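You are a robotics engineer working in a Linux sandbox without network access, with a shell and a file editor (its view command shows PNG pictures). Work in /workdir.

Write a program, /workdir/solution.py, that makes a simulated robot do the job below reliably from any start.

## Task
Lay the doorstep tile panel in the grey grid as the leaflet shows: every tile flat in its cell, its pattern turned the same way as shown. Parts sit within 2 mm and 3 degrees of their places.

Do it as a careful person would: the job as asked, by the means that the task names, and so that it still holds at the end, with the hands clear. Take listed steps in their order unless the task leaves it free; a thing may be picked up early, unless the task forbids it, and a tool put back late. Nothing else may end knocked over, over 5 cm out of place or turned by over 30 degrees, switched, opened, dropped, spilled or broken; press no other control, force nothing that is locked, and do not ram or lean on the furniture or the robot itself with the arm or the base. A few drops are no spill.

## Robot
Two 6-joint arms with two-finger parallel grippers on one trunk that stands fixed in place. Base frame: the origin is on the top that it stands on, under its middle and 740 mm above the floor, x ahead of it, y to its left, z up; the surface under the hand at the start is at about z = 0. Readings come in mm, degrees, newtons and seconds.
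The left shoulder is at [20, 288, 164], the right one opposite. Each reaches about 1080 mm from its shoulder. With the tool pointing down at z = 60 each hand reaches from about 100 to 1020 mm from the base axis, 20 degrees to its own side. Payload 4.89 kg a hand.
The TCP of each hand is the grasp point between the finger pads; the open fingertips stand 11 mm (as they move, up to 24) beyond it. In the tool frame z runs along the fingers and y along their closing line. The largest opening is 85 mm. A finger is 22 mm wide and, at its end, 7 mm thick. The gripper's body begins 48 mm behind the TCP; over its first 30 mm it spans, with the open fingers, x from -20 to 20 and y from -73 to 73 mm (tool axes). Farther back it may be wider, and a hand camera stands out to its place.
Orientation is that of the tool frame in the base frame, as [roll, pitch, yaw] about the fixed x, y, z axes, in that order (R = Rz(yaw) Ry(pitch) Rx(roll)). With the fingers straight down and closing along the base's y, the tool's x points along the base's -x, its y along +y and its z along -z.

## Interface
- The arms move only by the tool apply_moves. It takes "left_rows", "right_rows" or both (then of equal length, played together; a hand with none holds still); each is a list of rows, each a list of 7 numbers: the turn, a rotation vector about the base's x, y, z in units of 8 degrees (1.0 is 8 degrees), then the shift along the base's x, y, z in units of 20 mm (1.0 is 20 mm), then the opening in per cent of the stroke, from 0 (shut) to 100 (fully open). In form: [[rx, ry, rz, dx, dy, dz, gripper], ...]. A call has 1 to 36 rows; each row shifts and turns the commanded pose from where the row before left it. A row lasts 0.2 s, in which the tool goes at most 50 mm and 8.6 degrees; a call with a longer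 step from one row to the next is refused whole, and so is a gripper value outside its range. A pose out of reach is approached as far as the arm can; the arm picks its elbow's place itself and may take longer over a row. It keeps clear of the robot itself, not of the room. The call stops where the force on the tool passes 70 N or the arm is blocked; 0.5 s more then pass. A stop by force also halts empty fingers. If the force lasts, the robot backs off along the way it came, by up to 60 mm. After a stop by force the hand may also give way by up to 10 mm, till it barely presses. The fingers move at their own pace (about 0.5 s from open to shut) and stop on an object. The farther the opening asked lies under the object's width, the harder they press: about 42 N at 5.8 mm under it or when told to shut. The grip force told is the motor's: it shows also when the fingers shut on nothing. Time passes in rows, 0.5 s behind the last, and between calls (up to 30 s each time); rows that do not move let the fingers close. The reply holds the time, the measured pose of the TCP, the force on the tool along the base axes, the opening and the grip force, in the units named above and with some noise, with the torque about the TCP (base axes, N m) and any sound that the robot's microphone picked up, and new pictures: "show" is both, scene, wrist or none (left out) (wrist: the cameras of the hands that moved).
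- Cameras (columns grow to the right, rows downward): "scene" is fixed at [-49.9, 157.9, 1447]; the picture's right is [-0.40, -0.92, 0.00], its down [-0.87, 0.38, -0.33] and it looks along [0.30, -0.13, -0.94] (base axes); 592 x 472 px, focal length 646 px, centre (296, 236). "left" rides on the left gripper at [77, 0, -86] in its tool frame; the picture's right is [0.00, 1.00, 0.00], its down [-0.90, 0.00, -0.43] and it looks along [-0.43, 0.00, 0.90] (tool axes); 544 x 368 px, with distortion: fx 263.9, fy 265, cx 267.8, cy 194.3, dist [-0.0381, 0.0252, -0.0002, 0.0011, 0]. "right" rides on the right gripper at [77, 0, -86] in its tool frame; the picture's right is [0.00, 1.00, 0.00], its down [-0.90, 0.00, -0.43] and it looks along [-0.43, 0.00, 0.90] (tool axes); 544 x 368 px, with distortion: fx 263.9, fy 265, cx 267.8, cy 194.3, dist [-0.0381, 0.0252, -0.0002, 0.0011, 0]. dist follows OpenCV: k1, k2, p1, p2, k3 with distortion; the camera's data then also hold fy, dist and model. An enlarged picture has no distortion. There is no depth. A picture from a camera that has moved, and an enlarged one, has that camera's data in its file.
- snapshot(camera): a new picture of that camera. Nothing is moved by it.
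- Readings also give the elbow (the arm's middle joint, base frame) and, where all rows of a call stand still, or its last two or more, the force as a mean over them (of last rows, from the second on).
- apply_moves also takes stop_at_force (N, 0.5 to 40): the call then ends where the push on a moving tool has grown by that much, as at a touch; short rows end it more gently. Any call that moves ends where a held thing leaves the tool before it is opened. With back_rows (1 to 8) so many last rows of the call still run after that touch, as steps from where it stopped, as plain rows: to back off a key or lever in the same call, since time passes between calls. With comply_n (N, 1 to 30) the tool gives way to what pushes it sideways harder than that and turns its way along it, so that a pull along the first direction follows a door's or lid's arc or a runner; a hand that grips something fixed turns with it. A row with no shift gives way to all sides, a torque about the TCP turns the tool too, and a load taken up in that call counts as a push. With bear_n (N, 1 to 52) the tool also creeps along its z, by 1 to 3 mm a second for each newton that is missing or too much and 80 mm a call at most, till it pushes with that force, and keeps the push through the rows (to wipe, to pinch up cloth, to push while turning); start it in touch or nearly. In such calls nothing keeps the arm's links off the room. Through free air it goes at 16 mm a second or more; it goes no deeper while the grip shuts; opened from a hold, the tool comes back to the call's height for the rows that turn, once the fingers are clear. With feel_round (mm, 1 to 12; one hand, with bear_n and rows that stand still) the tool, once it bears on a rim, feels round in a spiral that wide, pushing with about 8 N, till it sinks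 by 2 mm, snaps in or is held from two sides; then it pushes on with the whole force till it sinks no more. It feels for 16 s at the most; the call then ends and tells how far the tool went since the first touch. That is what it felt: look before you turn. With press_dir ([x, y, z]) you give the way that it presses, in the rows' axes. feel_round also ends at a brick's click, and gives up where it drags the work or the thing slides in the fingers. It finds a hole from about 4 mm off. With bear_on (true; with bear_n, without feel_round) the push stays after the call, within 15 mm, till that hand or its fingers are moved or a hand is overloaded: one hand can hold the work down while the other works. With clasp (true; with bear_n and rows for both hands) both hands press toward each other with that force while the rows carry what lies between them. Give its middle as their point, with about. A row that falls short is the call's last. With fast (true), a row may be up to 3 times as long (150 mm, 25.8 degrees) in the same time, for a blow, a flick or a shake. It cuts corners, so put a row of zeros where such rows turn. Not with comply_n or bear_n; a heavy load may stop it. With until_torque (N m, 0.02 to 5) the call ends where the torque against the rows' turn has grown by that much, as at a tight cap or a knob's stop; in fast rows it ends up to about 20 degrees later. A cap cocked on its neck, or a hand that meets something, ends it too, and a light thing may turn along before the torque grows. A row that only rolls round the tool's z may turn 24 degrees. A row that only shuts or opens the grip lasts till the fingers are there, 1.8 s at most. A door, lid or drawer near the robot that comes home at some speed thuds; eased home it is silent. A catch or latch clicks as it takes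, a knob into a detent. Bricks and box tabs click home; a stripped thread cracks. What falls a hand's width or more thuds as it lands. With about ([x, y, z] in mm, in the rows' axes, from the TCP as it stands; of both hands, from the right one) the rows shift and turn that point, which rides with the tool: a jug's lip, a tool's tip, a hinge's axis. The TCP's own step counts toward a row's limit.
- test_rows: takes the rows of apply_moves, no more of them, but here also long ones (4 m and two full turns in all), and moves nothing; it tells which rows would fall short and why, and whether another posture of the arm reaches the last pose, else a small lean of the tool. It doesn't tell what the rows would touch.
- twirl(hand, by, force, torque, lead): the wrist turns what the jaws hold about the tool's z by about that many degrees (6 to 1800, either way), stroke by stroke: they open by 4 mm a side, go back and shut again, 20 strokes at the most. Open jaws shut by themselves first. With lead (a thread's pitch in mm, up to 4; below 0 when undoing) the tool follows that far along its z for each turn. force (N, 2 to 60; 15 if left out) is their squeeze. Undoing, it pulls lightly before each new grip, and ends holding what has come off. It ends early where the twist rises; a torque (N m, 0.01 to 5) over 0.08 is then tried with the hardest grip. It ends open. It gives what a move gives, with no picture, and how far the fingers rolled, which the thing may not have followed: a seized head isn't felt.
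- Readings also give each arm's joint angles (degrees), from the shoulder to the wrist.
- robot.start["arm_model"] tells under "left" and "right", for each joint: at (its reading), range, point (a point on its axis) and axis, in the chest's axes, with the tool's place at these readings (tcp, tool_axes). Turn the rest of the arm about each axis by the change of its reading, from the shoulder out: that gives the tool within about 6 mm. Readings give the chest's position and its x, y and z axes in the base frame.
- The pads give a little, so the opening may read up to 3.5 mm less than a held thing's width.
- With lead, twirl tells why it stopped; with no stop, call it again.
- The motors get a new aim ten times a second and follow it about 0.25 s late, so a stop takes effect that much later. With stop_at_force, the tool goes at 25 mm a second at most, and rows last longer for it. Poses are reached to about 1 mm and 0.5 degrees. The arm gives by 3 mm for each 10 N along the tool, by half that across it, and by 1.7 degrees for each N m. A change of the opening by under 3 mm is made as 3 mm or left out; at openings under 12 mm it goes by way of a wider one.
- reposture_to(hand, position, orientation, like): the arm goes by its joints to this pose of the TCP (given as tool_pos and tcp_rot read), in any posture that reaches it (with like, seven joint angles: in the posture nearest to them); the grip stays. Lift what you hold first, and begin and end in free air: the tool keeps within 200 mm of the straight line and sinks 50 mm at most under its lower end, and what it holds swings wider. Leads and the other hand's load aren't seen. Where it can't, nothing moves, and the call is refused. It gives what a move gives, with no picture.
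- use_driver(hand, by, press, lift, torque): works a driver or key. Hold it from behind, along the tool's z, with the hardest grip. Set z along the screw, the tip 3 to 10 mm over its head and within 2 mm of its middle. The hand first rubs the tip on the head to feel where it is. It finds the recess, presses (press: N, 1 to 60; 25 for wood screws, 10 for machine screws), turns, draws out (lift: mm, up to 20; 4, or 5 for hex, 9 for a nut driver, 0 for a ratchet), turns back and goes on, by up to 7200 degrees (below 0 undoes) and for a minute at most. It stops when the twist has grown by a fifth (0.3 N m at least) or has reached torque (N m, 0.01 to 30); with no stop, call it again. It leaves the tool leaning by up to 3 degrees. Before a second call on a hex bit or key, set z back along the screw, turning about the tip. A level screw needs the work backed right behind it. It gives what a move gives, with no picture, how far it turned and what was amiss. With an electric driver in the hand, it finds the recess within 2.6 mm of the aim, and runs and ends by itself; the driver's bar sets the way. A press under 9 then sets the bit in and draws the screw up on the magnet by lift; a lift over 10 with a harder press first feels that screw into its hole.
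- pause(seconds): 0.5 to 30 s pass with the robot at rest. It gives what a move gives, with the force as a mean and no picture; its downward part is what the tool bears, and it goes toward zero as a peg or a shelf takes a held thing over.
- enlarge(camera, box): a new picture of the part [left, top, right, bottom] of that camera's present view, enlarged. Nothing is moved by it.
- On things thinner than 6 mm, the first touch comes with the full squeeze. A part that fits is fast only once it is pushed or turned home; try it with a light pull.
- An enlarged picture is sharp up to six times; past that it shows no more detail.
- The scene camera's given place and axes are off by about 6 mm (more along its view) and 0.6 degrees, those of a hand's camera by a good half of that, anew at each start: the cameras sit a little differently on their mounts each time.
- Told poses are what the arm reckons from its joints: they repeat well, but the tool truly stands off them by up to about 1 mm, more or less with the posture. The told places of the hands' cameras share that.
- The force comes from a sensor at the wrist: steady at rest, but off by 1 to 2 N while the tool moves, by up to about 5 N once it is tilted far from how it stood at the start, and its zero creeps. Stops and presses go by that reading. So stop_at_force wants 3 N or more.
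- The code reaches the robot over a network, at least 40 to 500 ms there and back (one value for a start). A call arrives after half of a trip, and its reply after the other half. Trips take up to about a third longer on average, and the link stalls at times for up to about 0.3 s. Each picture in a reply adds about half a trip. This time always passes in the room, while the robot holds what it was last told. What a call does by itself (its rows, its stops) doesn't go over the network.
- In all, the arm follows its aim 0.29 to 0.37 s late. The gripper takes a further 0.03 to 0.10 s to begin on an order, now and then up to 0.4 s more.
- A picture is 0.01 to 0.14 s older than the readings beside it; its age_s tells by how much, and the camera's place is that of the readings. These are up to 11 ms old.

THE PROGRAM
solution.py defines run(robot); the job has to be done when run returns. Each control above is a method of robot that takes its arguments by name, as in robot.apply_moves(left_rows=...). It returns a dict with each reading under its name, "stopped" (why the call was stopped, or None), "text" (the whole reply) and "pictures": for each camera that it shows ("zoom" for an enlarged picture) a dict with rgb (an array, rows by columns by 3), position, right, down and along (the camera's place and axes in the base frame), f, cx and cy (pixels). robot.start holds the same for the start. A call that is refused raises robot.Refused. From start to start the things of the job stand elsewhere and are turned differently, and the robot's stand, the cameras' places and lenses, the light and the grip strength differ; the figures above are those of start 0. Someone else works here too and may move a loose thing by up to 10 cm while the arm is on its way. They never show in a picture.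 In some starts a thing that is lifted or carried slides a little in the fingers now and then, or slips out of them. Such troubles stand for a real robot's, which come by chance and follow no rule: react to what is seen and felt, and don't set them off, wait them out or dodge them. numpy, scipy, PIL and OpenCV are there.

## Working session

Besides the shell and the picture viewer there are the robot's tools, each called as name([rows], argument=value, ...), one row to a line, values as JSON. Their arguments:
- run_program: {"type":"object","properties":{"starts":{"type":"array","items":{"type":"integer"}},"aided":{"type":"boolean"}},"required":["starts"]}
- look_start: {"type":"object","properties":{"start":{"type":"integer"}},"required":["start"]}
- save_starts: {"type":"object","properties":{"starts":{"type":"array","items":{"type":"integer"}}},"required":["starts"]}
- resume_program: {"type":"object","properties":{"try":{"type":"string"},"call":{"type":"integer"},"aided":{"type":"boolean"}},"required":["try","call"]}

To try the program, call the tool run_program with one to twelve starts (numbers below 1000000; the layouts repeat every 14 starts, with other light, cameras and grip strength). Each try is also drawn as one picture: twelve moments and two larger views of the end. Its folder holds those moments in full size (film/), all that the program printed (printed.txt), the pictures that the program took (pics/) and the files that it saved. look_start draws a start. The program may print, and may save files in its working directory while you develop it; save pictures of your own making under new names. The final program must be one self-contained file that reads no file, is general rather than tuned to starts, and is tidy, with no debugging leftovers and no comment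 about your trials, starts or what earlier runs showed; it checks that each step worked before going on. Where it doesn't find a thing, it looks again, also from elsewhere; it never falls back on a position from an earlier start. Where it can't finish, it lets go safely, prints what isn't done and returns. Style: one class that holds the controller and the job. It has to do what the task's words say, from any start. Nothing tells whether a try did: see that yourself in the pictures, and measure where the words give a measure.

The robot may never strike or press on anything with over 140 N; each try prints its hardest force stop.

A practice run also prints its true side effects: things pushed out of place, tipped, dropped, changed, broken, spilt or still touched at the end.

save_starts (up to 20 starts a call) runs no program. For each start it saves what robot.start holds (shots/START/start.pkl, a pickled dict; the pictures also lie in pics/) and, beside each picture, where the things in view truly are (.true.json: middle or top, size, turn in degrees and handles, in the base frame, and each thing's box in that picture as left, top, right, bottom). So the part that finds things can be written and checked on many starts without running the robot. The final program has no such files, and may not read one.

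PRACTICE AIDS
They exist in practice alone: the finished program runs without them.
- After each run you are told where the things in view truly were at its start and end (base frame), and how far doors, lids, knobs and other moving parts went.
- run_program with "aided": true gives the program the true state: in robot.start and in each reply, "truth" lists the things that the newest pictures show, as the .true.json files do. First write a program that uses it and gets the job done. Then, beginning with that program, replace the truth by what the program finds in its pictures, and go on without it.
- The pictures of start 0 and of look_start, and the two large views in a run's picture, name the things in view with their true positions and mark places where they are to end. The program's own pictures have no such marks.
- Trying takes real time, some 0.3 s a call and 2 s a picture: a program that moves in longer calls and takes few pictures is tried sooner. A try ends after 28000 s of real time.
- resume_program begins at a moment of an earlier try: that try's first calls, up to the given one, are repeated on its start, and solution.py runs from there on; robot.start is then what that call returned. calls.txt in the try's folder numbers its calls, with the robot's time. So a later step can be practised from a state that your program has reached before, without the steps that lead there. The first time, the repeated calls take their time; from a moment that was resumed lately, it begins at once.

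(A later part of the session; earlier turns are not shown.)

View /workdir/runs/002_start13/film.png

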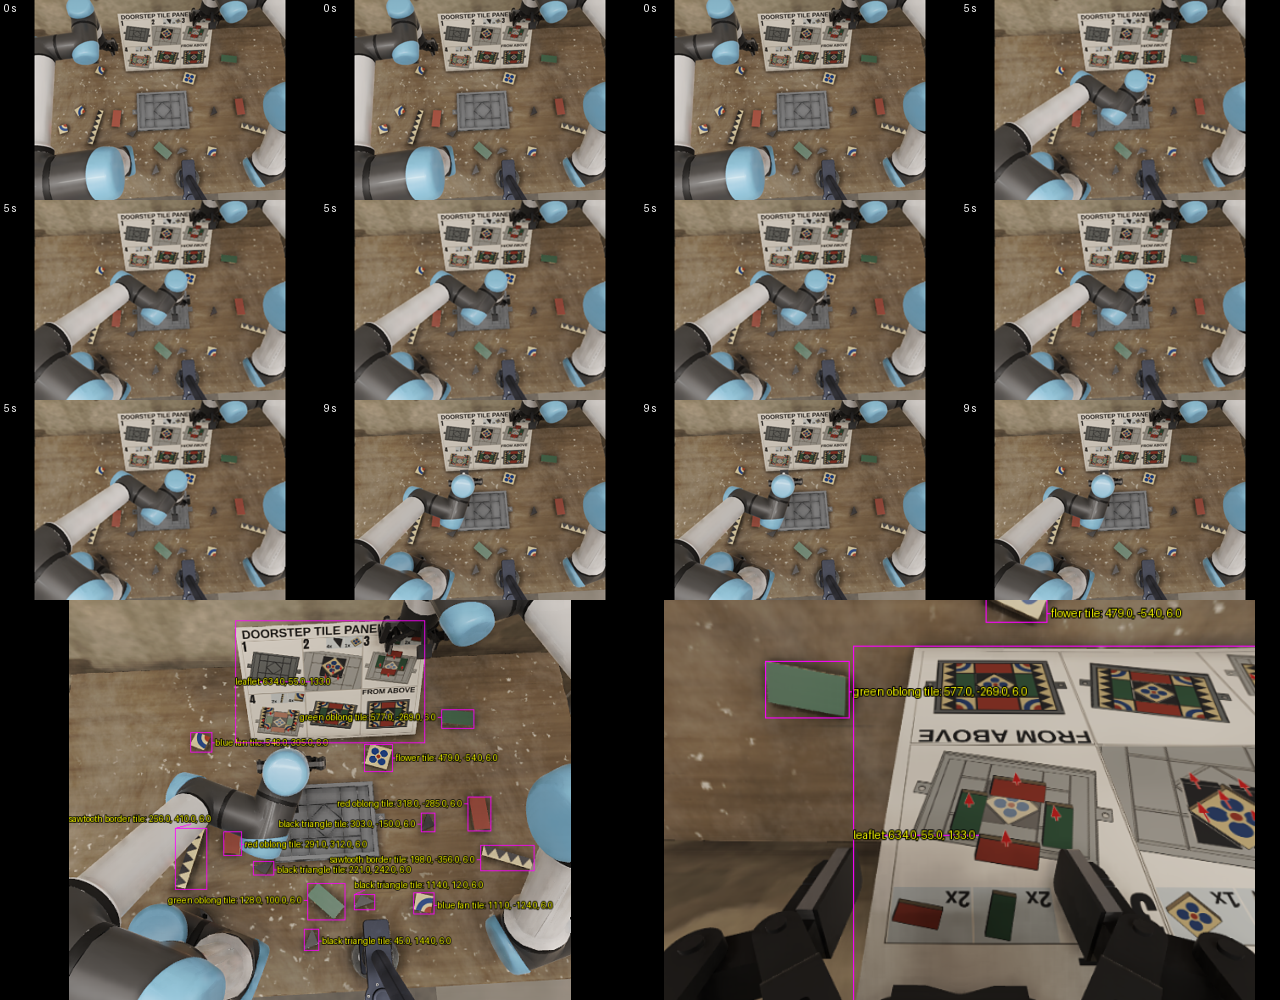

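```bash
cd /workdir; python3 -c "
import pickle,cv2,numpy as np
o=pickle.load(open('runs/002_start13/out.pkl','rb'))
for k,v in o.items():
    print(k,list(v.keys()))
    for c,p in v['pictures'].items(): print('  ',c,{kk:(vv if kk!='rgb' else vv.shape) for kk,vv in p.items()})
def im(k,flip=False):
    a=list(o[k]['pictures'].values())[0]['rgb'][...,::-1]
    if flip:a=a[::-1,::-1]
    a=cv2.resize(a,None,fx=1.6,fy=1.6,interpolation=cv2.INTER_CUBIC)
    c=np.zeros((760,950,3),np.uint8);c[:a.shape[0],:a.shape[1]]=a[:760,:950];return c
cv2.imwrite('/tmp/a.png',np.vstack([np.hstack([im('a'),im('g',1)]),np.hstack([im('f',1),im('h',1)])]))
cv2.imwrite('/tmp/b.png',np.vstack([np.hstack([im('b'),im('c',1)]),np.hstack([im('d',1),im('e',1)])]))
"
```

```text
a ['stopped', 'text', '6.58 times; it has an f, cx and cy of its own', 'truth', 'pictures']
   zoom {'position': array([  -3.6,  122.7, 1158.3]), 'right': array([-0.0512, -0.9987,  0.    ]), 'down': array([-0.9488,  0.0487, -0.312 ]), 'along': array([ 0.3116, -0.016 , -0.9501]), 'f': 3825.7, 'cx': -223.6, 'cy': 933.2, 'age_s': 0.052, 'rgb': (472, 592, 3)}
b ['stopped', 'text', '3.95 times; it has an f, cx and cy of its own', 'truth', 'pictures']
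   zoom {'position': array([  -3.6,  122.7, 1158.3]), 'right': array([-0.0512, -0.9987,  0.    ]), 'down': array([-0.9488,  0.0487, -0.312 ]), 'along': array([ 0.3116, -0.016 , -0.9501]), 'f': 2295.4, 'cx': 260.5, 'cy': 131.4, 'age_s': 0.076, 'rgb': (472, 592, 3)}
c ['stopped', 'text', 'taken', 'truth', 'pictures']
   left {'position': array([253.9,  50.4, 286.3]), 'right': array([1.0e-04, 1.0e+00, 3.1e-03]), 'down': array([ 0.9044, -0.0015,  0.4267]), 'along': array([ 0.4267,  0.0028, -0.9045]), 'f': 263.9, 'cx': 267.8, 'cy': 194.3, 'fy': 265.0, 'dist': array([-0.0381,  0.0252, -0.0002,  0.0011,  0.    ]), 'model': 'radial', 'age_s': 0.027, 'rgb': (368, 544, 3)}
d ['stopped', 'text', 'taken', 'truth', 'pictures']
   left {'position': array([233.7,  50.1, 206. ]), 'right': array([1.e-04, 1.e+00, 4.e-04]), 'down': array([ 9.042e-01, -2.000e-04,  4.272e-01]), 'along': array([ 4.272e-01,  3.000e-04, -9.042e-01]), 'f': 263.9, 'cx': 267.8, 'cy': 194.3, 'fy': 265.0, 'dist': array([-0.0381,  0.0252, -0.0002,  0.0011,  0.    ]), 'model': 'radial', 'age_s': 0.038, 'rgb': (368, 544, 3)}
e ['stopped', 'text', '3.68 times; it has an f, cx and cy of its own', 'truth', 'pictures']
   zoom {'position': array([233.7,  50.2, 206. ]), 'right': array([1.e-04, 1.e+00, 2.e-04]), 'down': array([ 9.042e-01, -1.000e-04,  4.272e-01]), 'along': array([ 4.272e-01,  1.000e-04, -9.042e-01]), 'f': 970.4, 'cx': 264.2, 'cy': 496.8, 'age_s': 0.028, 'rgb': (371, 544, 3)}
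f ['stopped', 'text', 'taken', 'truth', 'pictures']
   left {'position': array([314.9, -69.3, 185.8]), 'right': array([-0.0029,  1.    , -0.0064]), 'down': array([0.6357, 0.0067, 0.7719]), 'along': array([ 0.7719, -0.0019, -0.6357]), 'f': 263.9, 'cx': 267.8, 'cy': 194.3, 'fy': 265.0, 'dist': array([-0.0381,  0.0252, -0.0002,  0.0011,  0.    ]), 'model': 'radial', 'age_s': 0.029, 'rgb': (368, 544, 3)}
g ['stopped', 'text', '2.31 times; it has an f, cx and cy of its own', 'truth', 'pictures']
   zoom {'position': array([314.9, -69.2, 185.8]), 'right': array([-0.003 ,  1.    , -0.0078]), 'down': array([0.6348, 0.0079, 0.7727]), 'along': array([ 0.7727, -0.0027, -0.6348]), 'f': 609.8, 'cx': 267.1, 'cy': 218.8, 'age_s': 0.052, 'rgb': (371, 544, 3)}
h ['stopped', 'text', 'taken', 'truth', 'pictures']
   left {'position': array([313.5, 160.3, 184.9]), 'right': array([ 1.0e-04,  1.0e+00, -4.7e-03]), 'down': array([0.6327, 0.0036, 0.7744]), 'along': array([ 0.7744, -0.0031, -0.6327]), 'f': 263.9, 'cx': 267.8, 'cy': 194.3, 'fy': 265.0, 'dist': array([-0.0381,  0.0252, -0.0002,  0.0011,  0.    ]), 'model': 'radial', 'age_s': 0.053, 'rgb': (368, 544, 3)}
```

View /tmp/a.png

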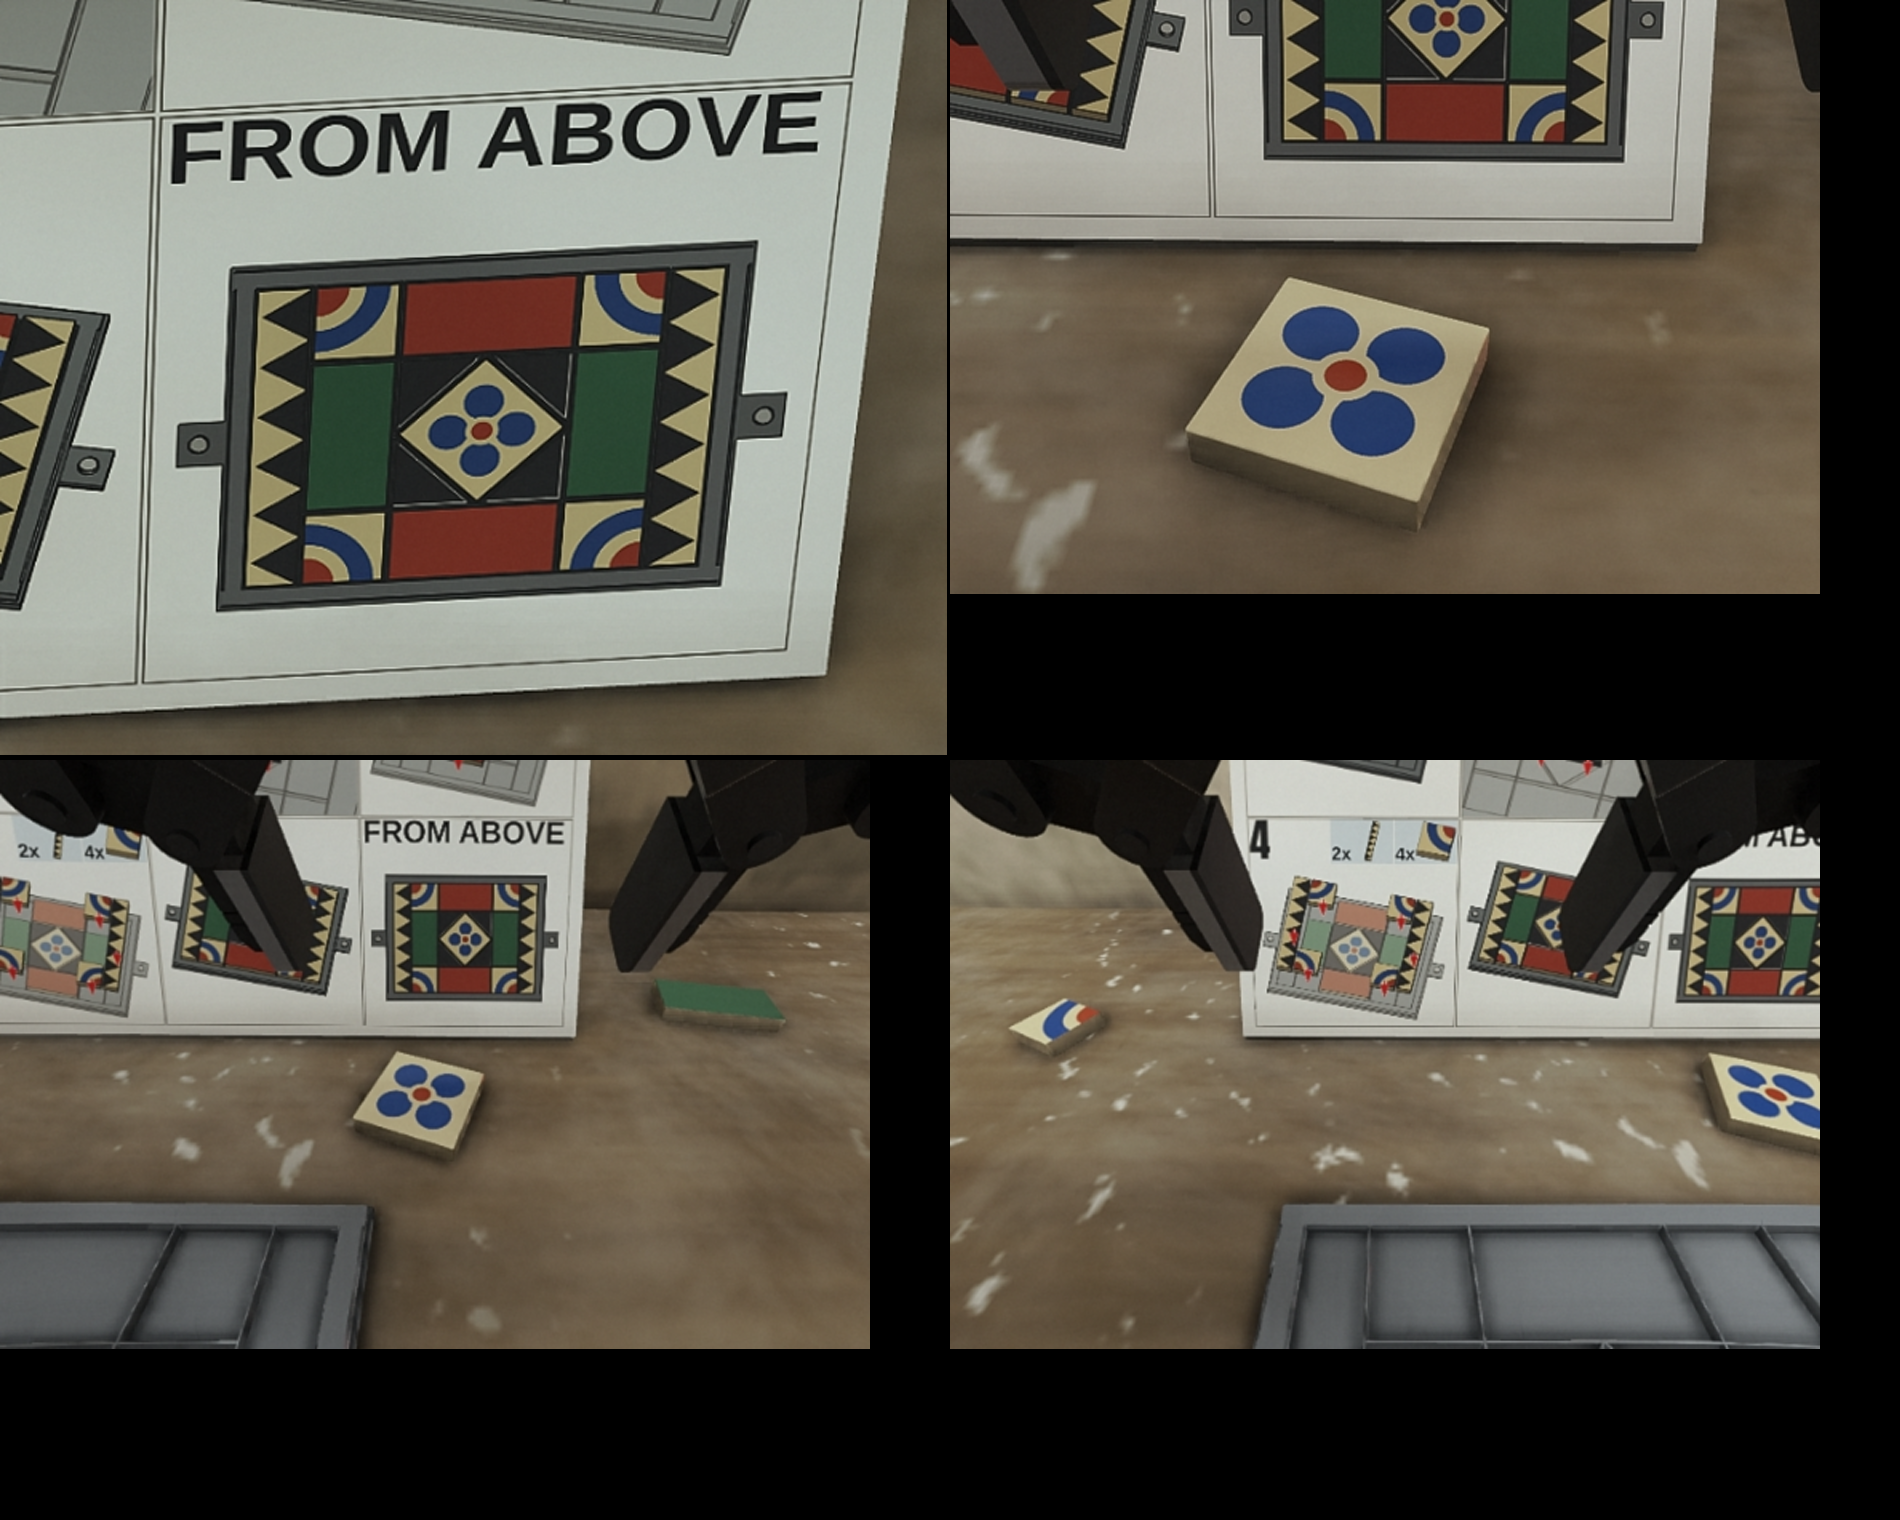

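View /tmp/b.png

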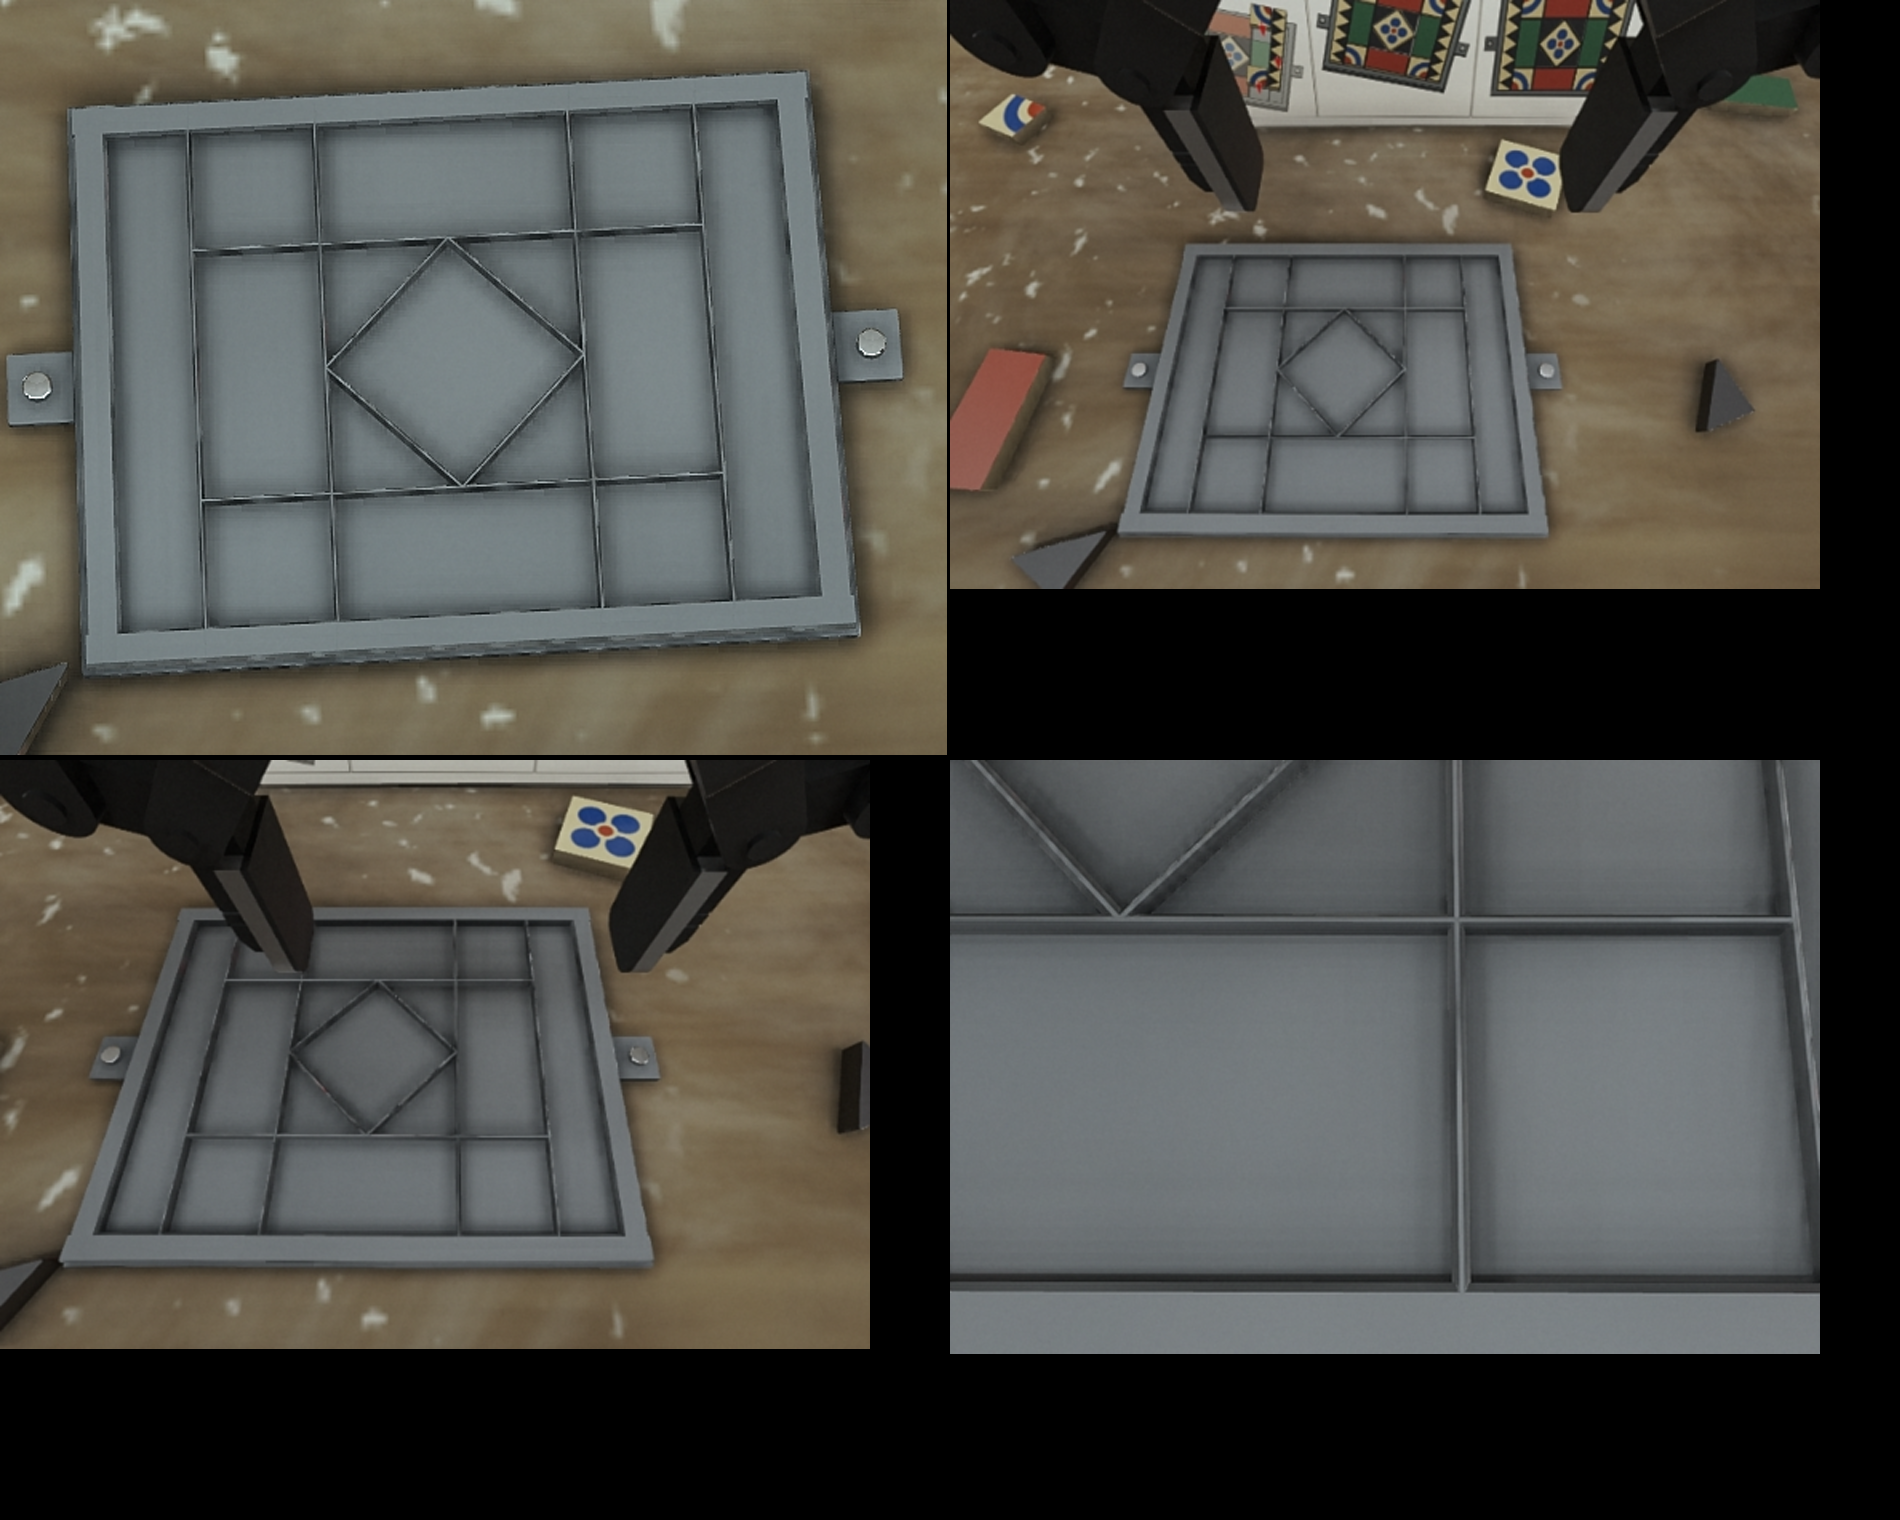

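```bash
cd /workdir; mkdir -p dev; cat > dev/xlib.py <<'EOF'
import numpy as np, pickle, time
from scipy.spatial.transform import Rotation as Rot
DOWN=Rot.from_euler('xyz',[180,0,180],degrees=True)
def ori(yaw=0,tilt=0,roll=0):
    return Rot.from_euler('z',yaw,degrees=True)*Rot.from_euler('y',tilt,degrees=True)*Rot.from_euler('x',roll,degrees=True)*DOWN
class X:
    def __init__(s,robot):
        s.robot=robot; s.r=robot.start; s.g={'left':100,'right':100}; s.out={}
    def pose(s,h):
        return np.array(s.r[h+'_tool_pos']),Rot.from_euler('xyz',s.r[h+'_tcp_rot'],degrees=True)
    def rows(s,h,p,R,step=40,still=0):
        p0,R0=s.pose(h)
        rv=np.degrees((R*R0.inv()).as_rotvec());d=np.array(p)-p0
        n=int(max(np.linalg.norm(d)/step,np.linalg.norm(rv)/8))+1
        return [list(rv/n/8)+list(d/n/20)+[s.g[h]]]*n+[[0]*6+[s.g[h]]]*still
    def do(s,h,rows,**k):
        s.r=s.robot.apply_moves(**{h+'_rows':rows},**k); return s.r
    def go(s,h,p,R,step=40,still=0,**k):
        return s.do(h,s.rows(h,p,R,step,still),**k)
    def rel(s,h,d=(0,0,0),rv=(0,0,0),n=1,still=0,**k):
        return s.do(h,[list(np.array(rv)/8/n)+list(np.array(d)/20/n)+[s.g[h]]]*n+[[0]*6+[s.g[h]]]*still,**k)
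    def grip(s,h,w):
        s.g[h]=min(100,w/0.85); return s.rel(h,still=2)
    def say(s,h,tag=''):
        r=s.r;print(tag,r['time_s'],r[h+'_tool_pos'],r[h+'_tcp_rot'],'F',r[h+'_force'],'w',r[h+'_grip_width'],r[h+'_grip_force'],r['stopped'])
    def snap(s,name,cam,box=None):
        r=s.robot.snapshot(camera=cam) if box is None else s.robot.enlarge(camera=cam,box=box)
        p=dict(list(r['pictures'].values())[0]); p['read']={k:v for k,v in s.r.items() if k!='pictures'}; p['cam']=cam
        s.out[name]=p; return p
    def save(s): pickle.dump(s.out,open('out.pkl','wb'))
EOF
cat > dev/e2.py <<'EOF'
def run(robot):
    x=X(robot);h='left'
    print([m for m in dir(robot) if not m.startswith('_')])
    x.go(h,[400,250,250],ori())
    for p in [[300,50,40],[114,12,35],[45,144,35],[256,410,35],[253,563,35],[132,517,35],[198,-356,35],[1200,0,100]]:
        p0,R0=x.pose(h)
        t=time.time()
        r=robot.test_rows(left_rows=[[0,0,0]+list((np.array([p[0],p[1],150])-p0)/20)+[100],[0,0,0,0,0,(p[2]-150)/20,100]])
        print(p,round(time.time()-t,2),{k:v for k,v in r.items() if k not in('truth','text')})
    x.go(h,[400,250,100],ori());x.say(h,'go')
    for i in range(3):
        x.r=robot.pause(seconds=0.5);x.say(h,'pause')
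    for i in range(3):
        x.rel(h);x.say(h,'zero')
    for i in range(4):
        x.rel(h,(0.3,0,0));x.say(h,'x+.3')
    for i in range(4):
        x.rel(h,(0,-0.3,0));x.say(h,'y-.3')
    for i in range(4):
        x.rel(h,(0,0,-0.3));x.say(h,'z-.3')
    for i in range(3):
        x.rel(h,rv=(0,0,0.2));x.say(h,'rz+.2')
    for i in range(4):
        x.go(h,[400,250,100],ori());x.say(h,'go')
    for w in [85,70,56,45,39,25,0]:
        x.go(h,[420,250,32],ori());x.grip(h,w);x.say(h,f'w{w}')
        x.rel(h,(0,0,-24),n=24,stop_at_force=4);x.say(h,'  touch')
        if w==85: print(x.r['text'])
        x.r=robot.pause(seconds=0.5);x.say(h,'  pause')
    x.go(h,[420,250,60],ori())
    x.save()
EOF
cat dev/xlib.py dev/e2.py > solution.py
```

```text
(no output)
```

run_program(starts=[13], aided=true)

```text
start 13: the program ran to its end; ended at 71 s after 64 calls; force stops 0; side effects: none; picture: runs/003_start13/film.png
truly, at the start (base frame, mm): flower tile middle [479.0, -54.0, 6.0], turned 160.0 degrees; black triangle tile middle [45.0, 144.0, 6.0], turned -160.0 degrees; black triangle tile middle [221.0, 242.0, 6.0], turned 149.0 degrees; black triangle tile middle [303.0, -150.0, 6.0], turned -160.0 degrees; black triangle tile middle [114.0, 12.0, 6.0], turned -30.0 degrees; red oblong tile middle [291.0, 312.0, 6.0], turned -6.0 degrees; green oblong tile middle [577.0, -269.0, 6.0], turned 80.0 degrees; red oblong tile middle [318.0, -285.0, 6.0], turned -179.0 degrees; green oblong tile middle [128.0, 100.0, 6.0], turned -134.0 degrees; blue fan tile middle [253.0, 563.0, 6.0], turned -74.0 degrees; blue fan tile middle [546.0, 395.0, 6.0], turned -115.0 degrees; blue fan tile middle [111.0, -124.0, 6.0], turned 164.0 degrees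; blue fan tile middle [338.0, 488.0, 6.0], turned -148.0 degrees; sawtooth border tile middle [198.0, -356.0, 6.0], turned 160.0 degrees; sawtooth border tile middle [256.0, 410.0, 6.0], turned -107.0 degrees; leaflet middle [634.0, 55.0, 133.0], turned -90.0 degrees
truly, at the end (base frame, mm): flower tile middle [479.0, -54.0, 6.0], turned 160.0 degrees; black triangle tile middle [45.0, 144.0, 6.0], turned -160.0 degrees; black triangle tile middle [221.0, 242.0, 6.0], turned 149.0 degrees; black triangle tile middle [303.0, -150.0, 6.0], turned -160.0 degrees; black triangle tile middle [114.0, 12.0, 6.0], turned -30.0 degrees; red oblong tile middle [291.0, 312.0, 6.0], turned -6.0 degrees; green oblong tile middle [577.0, -269.0, 6.0], turned 80.0 degrees; red oblong tile middle [318.0, -285.0, 6.0], turned -179.0 degrees; green oblong tile middle [128.0, 100.0, 6.0], turned -134.0 degrees; blue fan tile middle [546.0, 395.0, 6.0], turned -115.0 degrees; blue fan tile middle [111.0, -124.0, 6.0], turned 164.0 degrees; blue fan tile middle [338.0, 488.0, 6.0], turned -148.0 degrees; sawtooth border tile middle [198.0, -356.0, 6.0], turned 160.0 degrees; sawtooth border tile middle [256.0, 410.0, 6.0], turned -107.0 degrees; leaflet middle [634.0, 55.0, 133.0], turned -90.0 degrees
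9.6, 0.0, -179.6] F [0.4, -0.7, 0.5] w 70.4 0.0 None
  touch 37.0 [420.0, 250.0, 27.1] [179.7, 0.0, -179.6] F [-0.1, 0.2, 1.0] w 70.4 0.3 stopped in row 8 (left hand): the force on the tool changed by as much as was asked; the commanded pose now lies on the row's line, as far along as the tool got
  pause 38.1 [420.0, 250.0, 27.2] [179.7, 0.0, -179.6] F [0.0, 0.1, 1.0] w 70.4 0.3 None
w56 40.4 [420.1, 250.1, 32.2] [-179.8, 0.0, 179.9] F [-0.1, 0.2, 0.4] w 56.4 0.1 None
  touch 43.5 [421.4, 250.1, 22.7] [-179.8, 0.0, 180.0] F [1.2, 0.7, 0.8] w 56.4 0.1 stopped in row 12 (left hand): the force on the tool changed by as much as was asked; the commanded pose now lies on the row's line, as far along as the tool got
  pause 44.5 [421.2, 250.1, 23.0] [-179.8, 0.1, -179.9] F [2.6, 0.4, 1.2] w 56.4 0.0 None
w45 46.9 [418.6, 249.1, 31.4] [179.7, 0.0, 179.9] F [-0.5, -0.3, 0.2] w 45.2 0.0 None
  touch 50.2 [419.3, 249.6, 21.6] [179.7, 0.0, 179.9] F [-0.5, 0.0, 1.1] w 45.2 0.0 stopped in row 14 (left hand): the force on the tool changed by as much as was asked; the commanded pose now lies on the row's line, as far along as the tool got
  pause 51.2 [419.3, 249.6, 21.6] [179.7, 0.0, 179.9] F [-0.6, 0.0, 1.4] w 45.2 0.1 None
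w39 53.7 [419.1, 249.7, 32.1] [-179.8, 0.0, 179.9] F [-0.5, 0.3, 0.0] w 39.2 0.1 None
  touch 56.7 [419.9, 249.6, 22.4] [-179.8, 0.0, 179.9] F [0.6, 0.3, 1.1] w 39.2 0.2 stopped in row 12 (left hand): the force on the tool changed by as much as was asked; the commanded pose now lies on the row's line, as far along as the tool got
  pause 57.8 [419.9, 249.6, 22.4] [-179.8, 0.0, 179.9] F [0.1, 0.1, 1.2] w 39.2 0.3 None
w25 60.1 [420.0, 250.5, 32.4] [-179.9, -0.1, 179.9] F [-0.6, 0.3, 0.4] w 25.2 0.1 None
  touch 62.8 [420.0, 250.4, 23.6] [-179.9, -0.1, 179.9] F [0.0, 0.1, 1.0] w 25.2 0.1 stopped in row 11 (left hand): the force on the tool changed by as much as was asked; the commanded pose now lies on the row's line, as far along as the tool got
  pause 63.9 [419.9, 250.4, 23.6] [-179.9, -0.1, 179.9] F [0.0, 0.1, 0.9] w 25.2 0.0 None
w0 66.3 [419.6, 250.5, 32.2] [-179.9, -0.1, 179.9] F [0.0, 0.1, 0.6] w 0.0 30.5 None
  touch 69.0 [420.3, 250.4, 23.9] [-179.9, -0.1, 179.9] F [-0.2, 0.3, 0.5] w 0.0 30.6 stopped in row 11 (left hand): the force on the tool changed by as much as was asked; the commanded pose now lies on the row's line, as far along as the tool got
  pause 70.0 [420.4, 250.4, 23.9] [-179.9, -0.1, 179.9] F [-0.2, 0.6, 0.2] w 0.0 30.8 None
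```

```bash
cd /workdir; cat $(ls -d runs/* | tail -1)/printed.txt
```

```text
['Refused', 'start']
[300, 50, 40] 0.07 {'stopped': None, 'every row is in reach': '', 'pictures': {}}
[114, 12, 35] 0.09 {'stopped': None, 'every row is in reach': '', 'pictures': {}}
[45, 144, 35] 0.09 {'stopped': None, 'every row is in reach': '', 'pictures': {}}
[256, 410, 35] 0.11 {'stopped': None, 'left hand would fall short': "row 2 (row 2: the arm would meet the robot's body; short by 66.0 mm and 0.0 degrees; no clear posture reaches the last pose from here; it does with the tool turned by [-11.0, 11.0, 0.0] degrees about the base axes)", 'pictures': {}}
[253, 563, 35] 0.1 {'stopped': None, 'every row is in reach': '', 'pictures': {}}
[132, 517, 35] 0.14 {'stopped': None, 'left hand would fall short': "row 1, 2 (row 1: the arm would meet the robot's body; short by 171.0 mm and 0.0 degrees; no clear posture reaches the last pose from here)", 'pictures': {}}
[198, -356, 35] 0.15 {'stopped': None, 'left hand would fall short': 'row 1, 2 (row 1: the arm would meet the other arm; short by 149.0 mm and 0.0 degrees; no clear posture reaches the last pose from here; it does with the tool turned by [-15.0, 0.0, 0.0] degrees about the base axes)', 'pictures': {}}
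[1200, 0, 100] 0.14 {'stopped': None, 'left hand would fall short': 'row 1, 2 (row 1: joint 3 at its end (1 is at the shoulder); short by 335.0 mm and 0.0 degrees; no clear posture reaches the last pose from here)', 'pictures': {}}
go 3.5 [400.5, 250.4, 99.7] [-179.9, -0.1, 179.9] F [0.0, -0.2, 0.7] w 85.3 0.0 None
pause 4.5 [400.4, 250.4, 99.8] [-179.9, 0.0, 179.9] F [0.1, -0.1, 0.3] w 85.3 0.0 None
pause 5.6 [400.4, 250.4, 99.8] [-179.9, 0.0, 179.9] F [0.3, -0.1, 0.3] w 85.3 0.0 None
pause 6.7 [400.4, 250.4, 99.8] [-179.9, 0.0, 179.9] F [0.0, -0.5, 0.2] w 85.3 0.1 None
zero 7.5 [400.4, 250.4, 99.8] [-179.9, 0.0, 179.9] F [0.2, -0.4, 0.6] w 85.3 0.1 None
zero 8.4 [400.5, 250.4, 99.8] [-179.9, 0.0, 179.9] F [0.1, -0.4, 0.2] w 85.3 0.1 None
zero 9.3 [400.5, 250.4, 99.8] [-179.9, 0.0, 179.9] F [0.1, -0.2, 0.3] w 85.3 0.1 None
x+.3 10.2 [400.4, 250.4, 99.8] [-179.9, 0.0, 179.9] F [0.2, -0.1, 0.5] w 85.3 0.2 None
x+.3 11.1 [401.8, 250.1, 99.7] [-179.9, 0.0, 179.9] F [0.2, -0.3, 0.1] w 85.3 0.0 None
x+.3 12.0 [401.7, 250.0, 99.7] [-179.9, 0.0, 179.9] F [-0.1, -0.3, 0.4] w 85.3 0.1 None
x+.3 12.8 [401.7, 250.1, 99.7] [-179.9, 0.0, 179.9] F [-0.2, -0.2, 0.7] w 85.3 0.0 None
y-.3 13.7 [401.7, 250.1, 99.7] [-179.9, 0.0, 179.9] F [0.0, 0.3, 0.5] w 85.3 0.0 None
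y-.3 14.6 [401.7, 250.1, 99.7] [-179.9, 0.0, 179.9] F [0.1, -0.4, 0.7] w 85.3 0.0 None
y-.3 15.5 [401.5, 249.1, 99.7] [-179.9, 0.0, 179.9] F [-0.2, 0.4, 0.0] w 85.3 0.2 None
y-.3 16.4 [401.5, 249.2, 99.7] [-179.9, 0.0, 179.9] F [0.0, 0.1, 0.2] w 85.3 0.1 None
z-.3 17.2 [401.5, 249.2, 99.7] [-179.9, 0.0, 179.9] F [0.1, 0.2, 0.3] w 85.3 0.1 None
z-.3 18.1 [401.7, 249.3, 98.7] [-179.9, 0.0, 179.9] F [-0.3, 0.4, 0.4] w 85.3 0.0 None
z-.3 19.0 [401.6, 249.3, 98.6] [-179.9, 0.0, 179.9] F [0.1, 0.2, 0.1] w 85.3 0.0 None
z-.3 19.9 [401.6, 249.3, 98.6] [-179.9, 0.0, 179.9] F [-0.3, -0.2, 0.2] w 85.3 0.0 None
rz+.2 20.8 [401.6, 249.3, 98.6] [-179.9, 0.0, 179.9] F [-0.3, -0.1, 0.2] w 85.3 0.1 None
rz+.2 21.7 [401.6, 249.3, 98.6] [-179.9, 0.0, -179.6] F [-0.2, -0.1, 0.4] w 85.3 0.1 None
rz+.2 22.6 [401.6, 249.3, 98.6] [-179.9, 0.0, -179.6] F [-0.2, -0.1, 0.3] w 85.3 0.0 None
go 23.4 [400.5, 249.3, 99.6] [-179.9, 0.0, -179.6] F [-0.3, 0.2, 0.1] w 85.3 0.0 None
go 24.3 [399.6, 250.4, 100.6] [-179.9, 0.0, 179.9] F [0.2, 0.0, 0.2] w 85.3 0.1 None
go 25.2 [400.5, 250.0, 99.5] [179.6, 0.0, 179.9] F [0.2, -0.1, 0.0] w 85.3 0.2 None
go 26.1 [399.5, 250.0, 100.3] [-179.8, 0.0, 179.9] F [-0.1, 0.0, 1.0] w 85.3 0.0 None
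w85 28.4 [419.7, 249.6, 31.7] [-179.9, 0.0, 179.9] F [-0.3, -0.2, -0.1] w 85.3 0.1 None
  touch 31.5 [419.7, 250.3, 21.7] [-179.8, 0.0, 179.9] F [-0.3, 0.0, 0.8] w 85.3 0.0 stopped in row 12 (left hand): the force on the tool changed by as much as was asked; the commanded pose now lies on the row's line, as far along as the tool got
time_s: 31.5
left_tool_pos: [419.7, 250.3, 21.7]
left_tcp_rot: [-179.8, 0.0, 179.9]
left_force: [-0.3, 0.0, 0.8]
left_wrist_torque: [0.02, -0.04, 0.01]
left_grip_width: 85.3
left_grip_force: 0.0
left_joint angles: [5.5, 6.9, 0.0, 138.4, 145.2, 89.8, 5.4]
left_elbow: [110.1, 408.0, 586.0]
right_tool_pos: [635.9, -112.4, 240.1]
right_tcp_rot: [180.0, 0.0, -180.0]
right_force: [0.3, 0.4, 0.2]
right_wrist_torque: [-0.05, 0.04, 0.0]
right_grip_width: 85.3
right_grip_force: 0.0
right_joint angles: [16.3, 21.4, 0.0, 80.0, 101.4, 90.0, 16.3]
right_elbow: [207.1, -369.9, 560.0]
left joints allow a turn about the tool's z of: [180.0, -170.0]
chest position: [-0.1, 0.2, 164.0]
chest axes: [[1.0, 0.0, 0.0], [0.0, 1.0, 0.0], [0.0, 0.0, 1.0]]
stopped in row 12 (left hand): the force on the tool changed by as much as was asked; the commanded pose now lies on the row's line, as far along as the tool got
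  pause 32.5 [419.7, 250.3, 21.7] [-179.8, 0.0, 179.9] F [-0.3, 0.1, 0.6] w 85.3 0.1 None
w70 34.9 [420.0, 250.2, 32.4] [179.6, 0.0, -179.6] F [0.4, -0.7, 0.5] w 70.4 0.0 None
  touch 37.0 [420.0, 250.0, 27.1] [179.7, 0.0, -179.6] F [-0.1, 0.2, 1.0] w 70.4 0.3 stopped in row 8 (left hand): the force on the tool changed by as much as was asked; the commanded pose now lies on the row's line, as far along as the tool got
  pause 38.1 [420.0, 250.0, 27.2] [179.7, 0.0, -179.6] F [0.0, 0.1, 1.0] w 70.4 0.3 None
w56 40.4 [420.1, 250.1, 32.2] [-179.8, 0.0, 179.9] F [-0.1, 0.2, 0.4] w 56.4 0.1 None
  touch 43.5 [421.4, 250.1, 22.7] [-179.8, 0.0, 180.0] F [1.2, 0.7, 0.8] w 56.4 0.1 stopped in row 12 (left hand): the force on the tool changed by as much as was asked; the commanded pose now lies on the row's line, as far along as the tool got
  pause 44.5 [421.2, 250.1, 23.0] [-179.8, 0.1, -179.9] F [2.6, 0.4, 1.2] w 56.4 0.0 None
w45 46.9 [418.6, 249.1, 31.4] [179.7, 0.0, 179.9] F [-0.5, -0.3, 0.2] w 45.2 0.0 None
  touch 50.2 [419.3, 249.6, 21.6] [179.7, 0.0, 179.9] F [-0.5, 0.0, 1.1] w 45.2 0.0 stopped in row 14 (left hand): the force on the tool changed by as much as was asked; the commanded pose now lies on the row's line, as far along as the tool got
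  pause 51.2 [419.3, 249.6, 21.6] [179.7, 0.0, 179.9] F [-0.6, 0.0, 1.4] w 45.2 0.1 None
w39 53.7 [419.1, 249.7, 32.1] [-179.8, 0.0, 179.9] F [-0.5, 0.3, 0.0] w 39.2 0.1 None
  touch 56.7 [419.9, 249.6, 22.4] [-179.8, 0.0, 179.9] F [0.6, 0.3, 1.1] w 39.2 0.2 stopped in row 12 (left hand): the force on the tool changed by as much as was asked; the commanded pose now lies on the row's line, as far along as the tool got
  pause 57.8 [419.9, 249.6, 22.4] [-179.8, 0.0, 179.9] F [0.1, 0.1, 1.2] w 39.2 0.3 None
w25 60.1 [420.0, 250.5, 32.4] [-179.9, -0.1, 179.9] F [-0.6, 0.3, 0.4] w 25.2 0.1 None
  touch 62.8 [420.0, 250.4, 23.6] [-179.9, -0.1, 179.9] F [0.0, 0.1, 1.0] w 25.2 0.1 stopped in row 11 (left hand): the force on the tool changed by as much as was asked; the commanded pose now lies on the row's line, as far along as the tool got
  pause 63.9 [419.9, 250.4, 23.6] [-179.9, -0.1, 179.9] F [0.0, 0.1, 0.9] w 25.2 0.0 None
w0 66.3 [419.6, 250.5, 32.2] [-179.9, -0.1, 179.9] F [0.0, 0.1, 0.6] w 0.0 30.5 None
  touch 69.0 [420.3, 250.4, 23.9] [-179.9, -0.1, 179.9] F [-0.2, 0.3, 0.5] w 0.0 30.6 stopped in row 11 (left hand): the force on the tool changed by as much as was asked; the commanded pose now lies on the row's line, as far along as the tool got
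  pause 70.0 [420.4, 250.4, 23.9] [-179.9, -0.1, 179.9] F [-0.2, 0.6, 0.2] w 0.0 30.8 None
```

```bash
cd /workdir; cat > dev/e3.py <<'EOF'
def run(robot):
    x=X(robot);h='left'
    rng=np.random.default_rng(0)
    C,CR=x.pose(h)
    log=[]
    def do(rows,tag,**k):
        nonlocal C,CR
        for r in rows:
            C=C+np.array(r[3:6])*20; CR=Rot.from_rotvec(np.radians(np.array(r[:3])*8))*CR
        x.do(h,rows,**k)
        p,R=x.pose(h)
        log.append((tag,np.array(rows),C.copy(),CR.as_matrix(),p,R.as_matrix(),x.r['time_s']))
    do(x.rows(h,[330,100,100],ori()),'init')
    def row(d=(0,0,0),rv=(0,0,0)): return list(np.array(rv)/8)+list(np.array(d)/20)+[100]
    def u(): 
        v=rng.normal(size=3);return v/np.linalg.norm(v)
    for i in range(20): do([row(u()*rng.uniform(3,8))],'one')
    for i in range(20): do([row(u()*rng.uniform(0.1,1.5))],'small')
    for i in range(20): do([row(u()*rng.uniform(3,8)),row(),row(),row()],'still')
    for i in range(20):
        d=u()*5;do([row(d),row(-d)],'back')
    for i in range(20): do([row(rv=u()*rng.uniform(1.5,4))],'rot')
    for i in range(20): do([row(rv=u()*rng.uniform(0.05,0.8))],'rsmall')
    for i in range(10): do([row((0,0,-0.5*(-1)**i))]*10,'slow')
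    for i in range(10): do([row((0,0,-3*(-1)**i))]*5,'mid')
    x.out['log']=log
    # views of the grid
    c=np.array([313,64,8.])
    for n,(yaw,tilt,d) in enumerate([(0,0,200),(0,25,200),(90,0,200),(-90,0,200),(-90,25,200),(90,25,200),(0,-20,200),(-90,-20,200)]):
        R=ori(yaw,tilt); al=R.apply([-0.43,0,0.9]); cam=R.apply([77,0,-86])
        look=R.apply([-0.25,0,0.97])
        p=c-look*d-cam
        x.go(h,[330,100,200],R)
        x.go(h,p,R,still=2);x.say(h,'view')
        x.snap(f'v{n}',h)
        for j,b in enumerate([[130,50,280,150],[265,50,415,150],[130,140,280,240],[265,140,415,240]]):
            x.snap(f'v{n}z{j}',h,b)
    x.save()
EOF
cat dev/xlib.py dev/e3.py > solution.py
```

```text
(no output)
```

run_program(starts=[13], aided=true)

```text
start 13: the program ran to its end; ended at 203 s after 197 calls; force stops 0; side effects: none; picture: runs/004_start13/film.png
truly, at the start (base frame, mm): flower tile middle [479.0, -54.0, 6.0], turned 160.0 degrees; black triangle tile middle [45.0, 144.0, 6.0], turned -160.0 degrees; black triangle tile middle [221.0, 242.0, 6.0], turned 149.0 degrees; black triangle tile middle [303.0, -150.0, 6.0], turned -160.0 degrees; black triangle tile middle [114.0, 12.0, 6.0], turned -30.0 degrees; red oblong tile middle [291.0, 312.0, 6.0], turned -6.0 degrees; green oblong tile middle [577.0, -269.0, 6.0], turned 80.0 degrees; red oblong tile middle [318.0, -285.0, 6.0], turned -179.0 degrees; green oblong tile middle [128.0, 100.0, 6.0], turned -134.0 degrees; blue fan tile middle [253.0, 563.0, 6.0], turned -74.0 degrees; blue fan tile middle [546.0, 395.0, 6.0], turned -115.0 degrees; blue fan tile middle [111.0, -124.0, 6.0], turned 164.0 degrees; blue fan tile middle [338.0, 488.0, 6.0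], turned -148.0 degrees; sawtooth border tile middle [198.0, -356.0, 6.0], turned 160.0 degrees; sawtooth border tile middle [256.0, 410.0, 6.0], turned -107.0 degrees; leaflet middle [634.0, 55.0, 133.0], turned -90.0 degrees
truly, at the end (base frame, mm): flower tile middle [479.0, -54.0, 6.0], turned 160.0 degrees; black triangle tile middle [45.0, 144.0, 6.0], turned -160.0 degrees; black triangle tile middle [221.0, 242.0, 6.0], turned 149.0 degrees; black triangle tile middle [303.0, -150.0, 6.0], turned -160.0 degrees; black triangle tile middle [114.0, 12.0, 6.0], turned -30.0 degrees; red oblong tile middle [291.0, 312.0, 6.0], turned -6.0 degrees; green oblong tile middle [577.0, -269.0, 6.0], turned 80.0 degrees; red oblong tile middle [318.0, -285.0, 6.0], turned -179.0 degrees; green oblong tile middle [128.0, 100.0, 6.0], turned -134.0 degrees; blue fan tile middle [546.0, 395.0, 6.0], turned -115.0 degrees; blue fan tile middle [111.0, -124.0, 6.0], turned 164.0 degrees; sawtooth border tile middle [198.0, -356.0, 6.0], turned 160.0 degrees; sawtooth border tile middle [256.0, 410.0, 6.0], turned -107.0 degrees; leaflet middle [634.0, 55.0, 133.0], turned -90.0 degrees
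view 171.5 [339.8, 65.0, 116.0] [-179.9, -0.1, -180.0] F [0.5, 0.0, 0.2] w 85.3 0.0 None
view 175.8 [382.6, 63.4, 94.0] [-180.0, -25.0, -179.9] F [-1.5, 0.1, 0.1] w 85.3 0.2 None
view 181.1 [313.0, 91.0, 116.5] [179.9, 0.3, -89.9] F [0.0, -0.1, 0.6] w 85.3 0.1 None
view 184.7 [319.2, 95.6, 140.7] [179.5, 0.0, -36.8] F [-0.4, -0.1, -0.2] w 85.3 0.0 None
view 187.1 [321.1, 97.7, 140.6] [179.5, 0.0, -36.3] F [-0.4, -0.9, 0.2] w 85.3 0.0 None
view 191.6 [312.9, 133.8, 94.1] [179.8, -25.0, -90.1] F [-0.6, -0.4, 1.2] w 85.3 0.1 None
view 197.0 [301.8, 64.4, 118.7] [180.0, 20.1, 179.9] F [0.2, 0.3, 0.9] w 85.3 0.1 None
view 202.2 [312.6, 75.9, 118.5] [-180.0, 19.9, 90.0] F [-0.4, -0.2, 0.8] w 85.3 0.0 None
```

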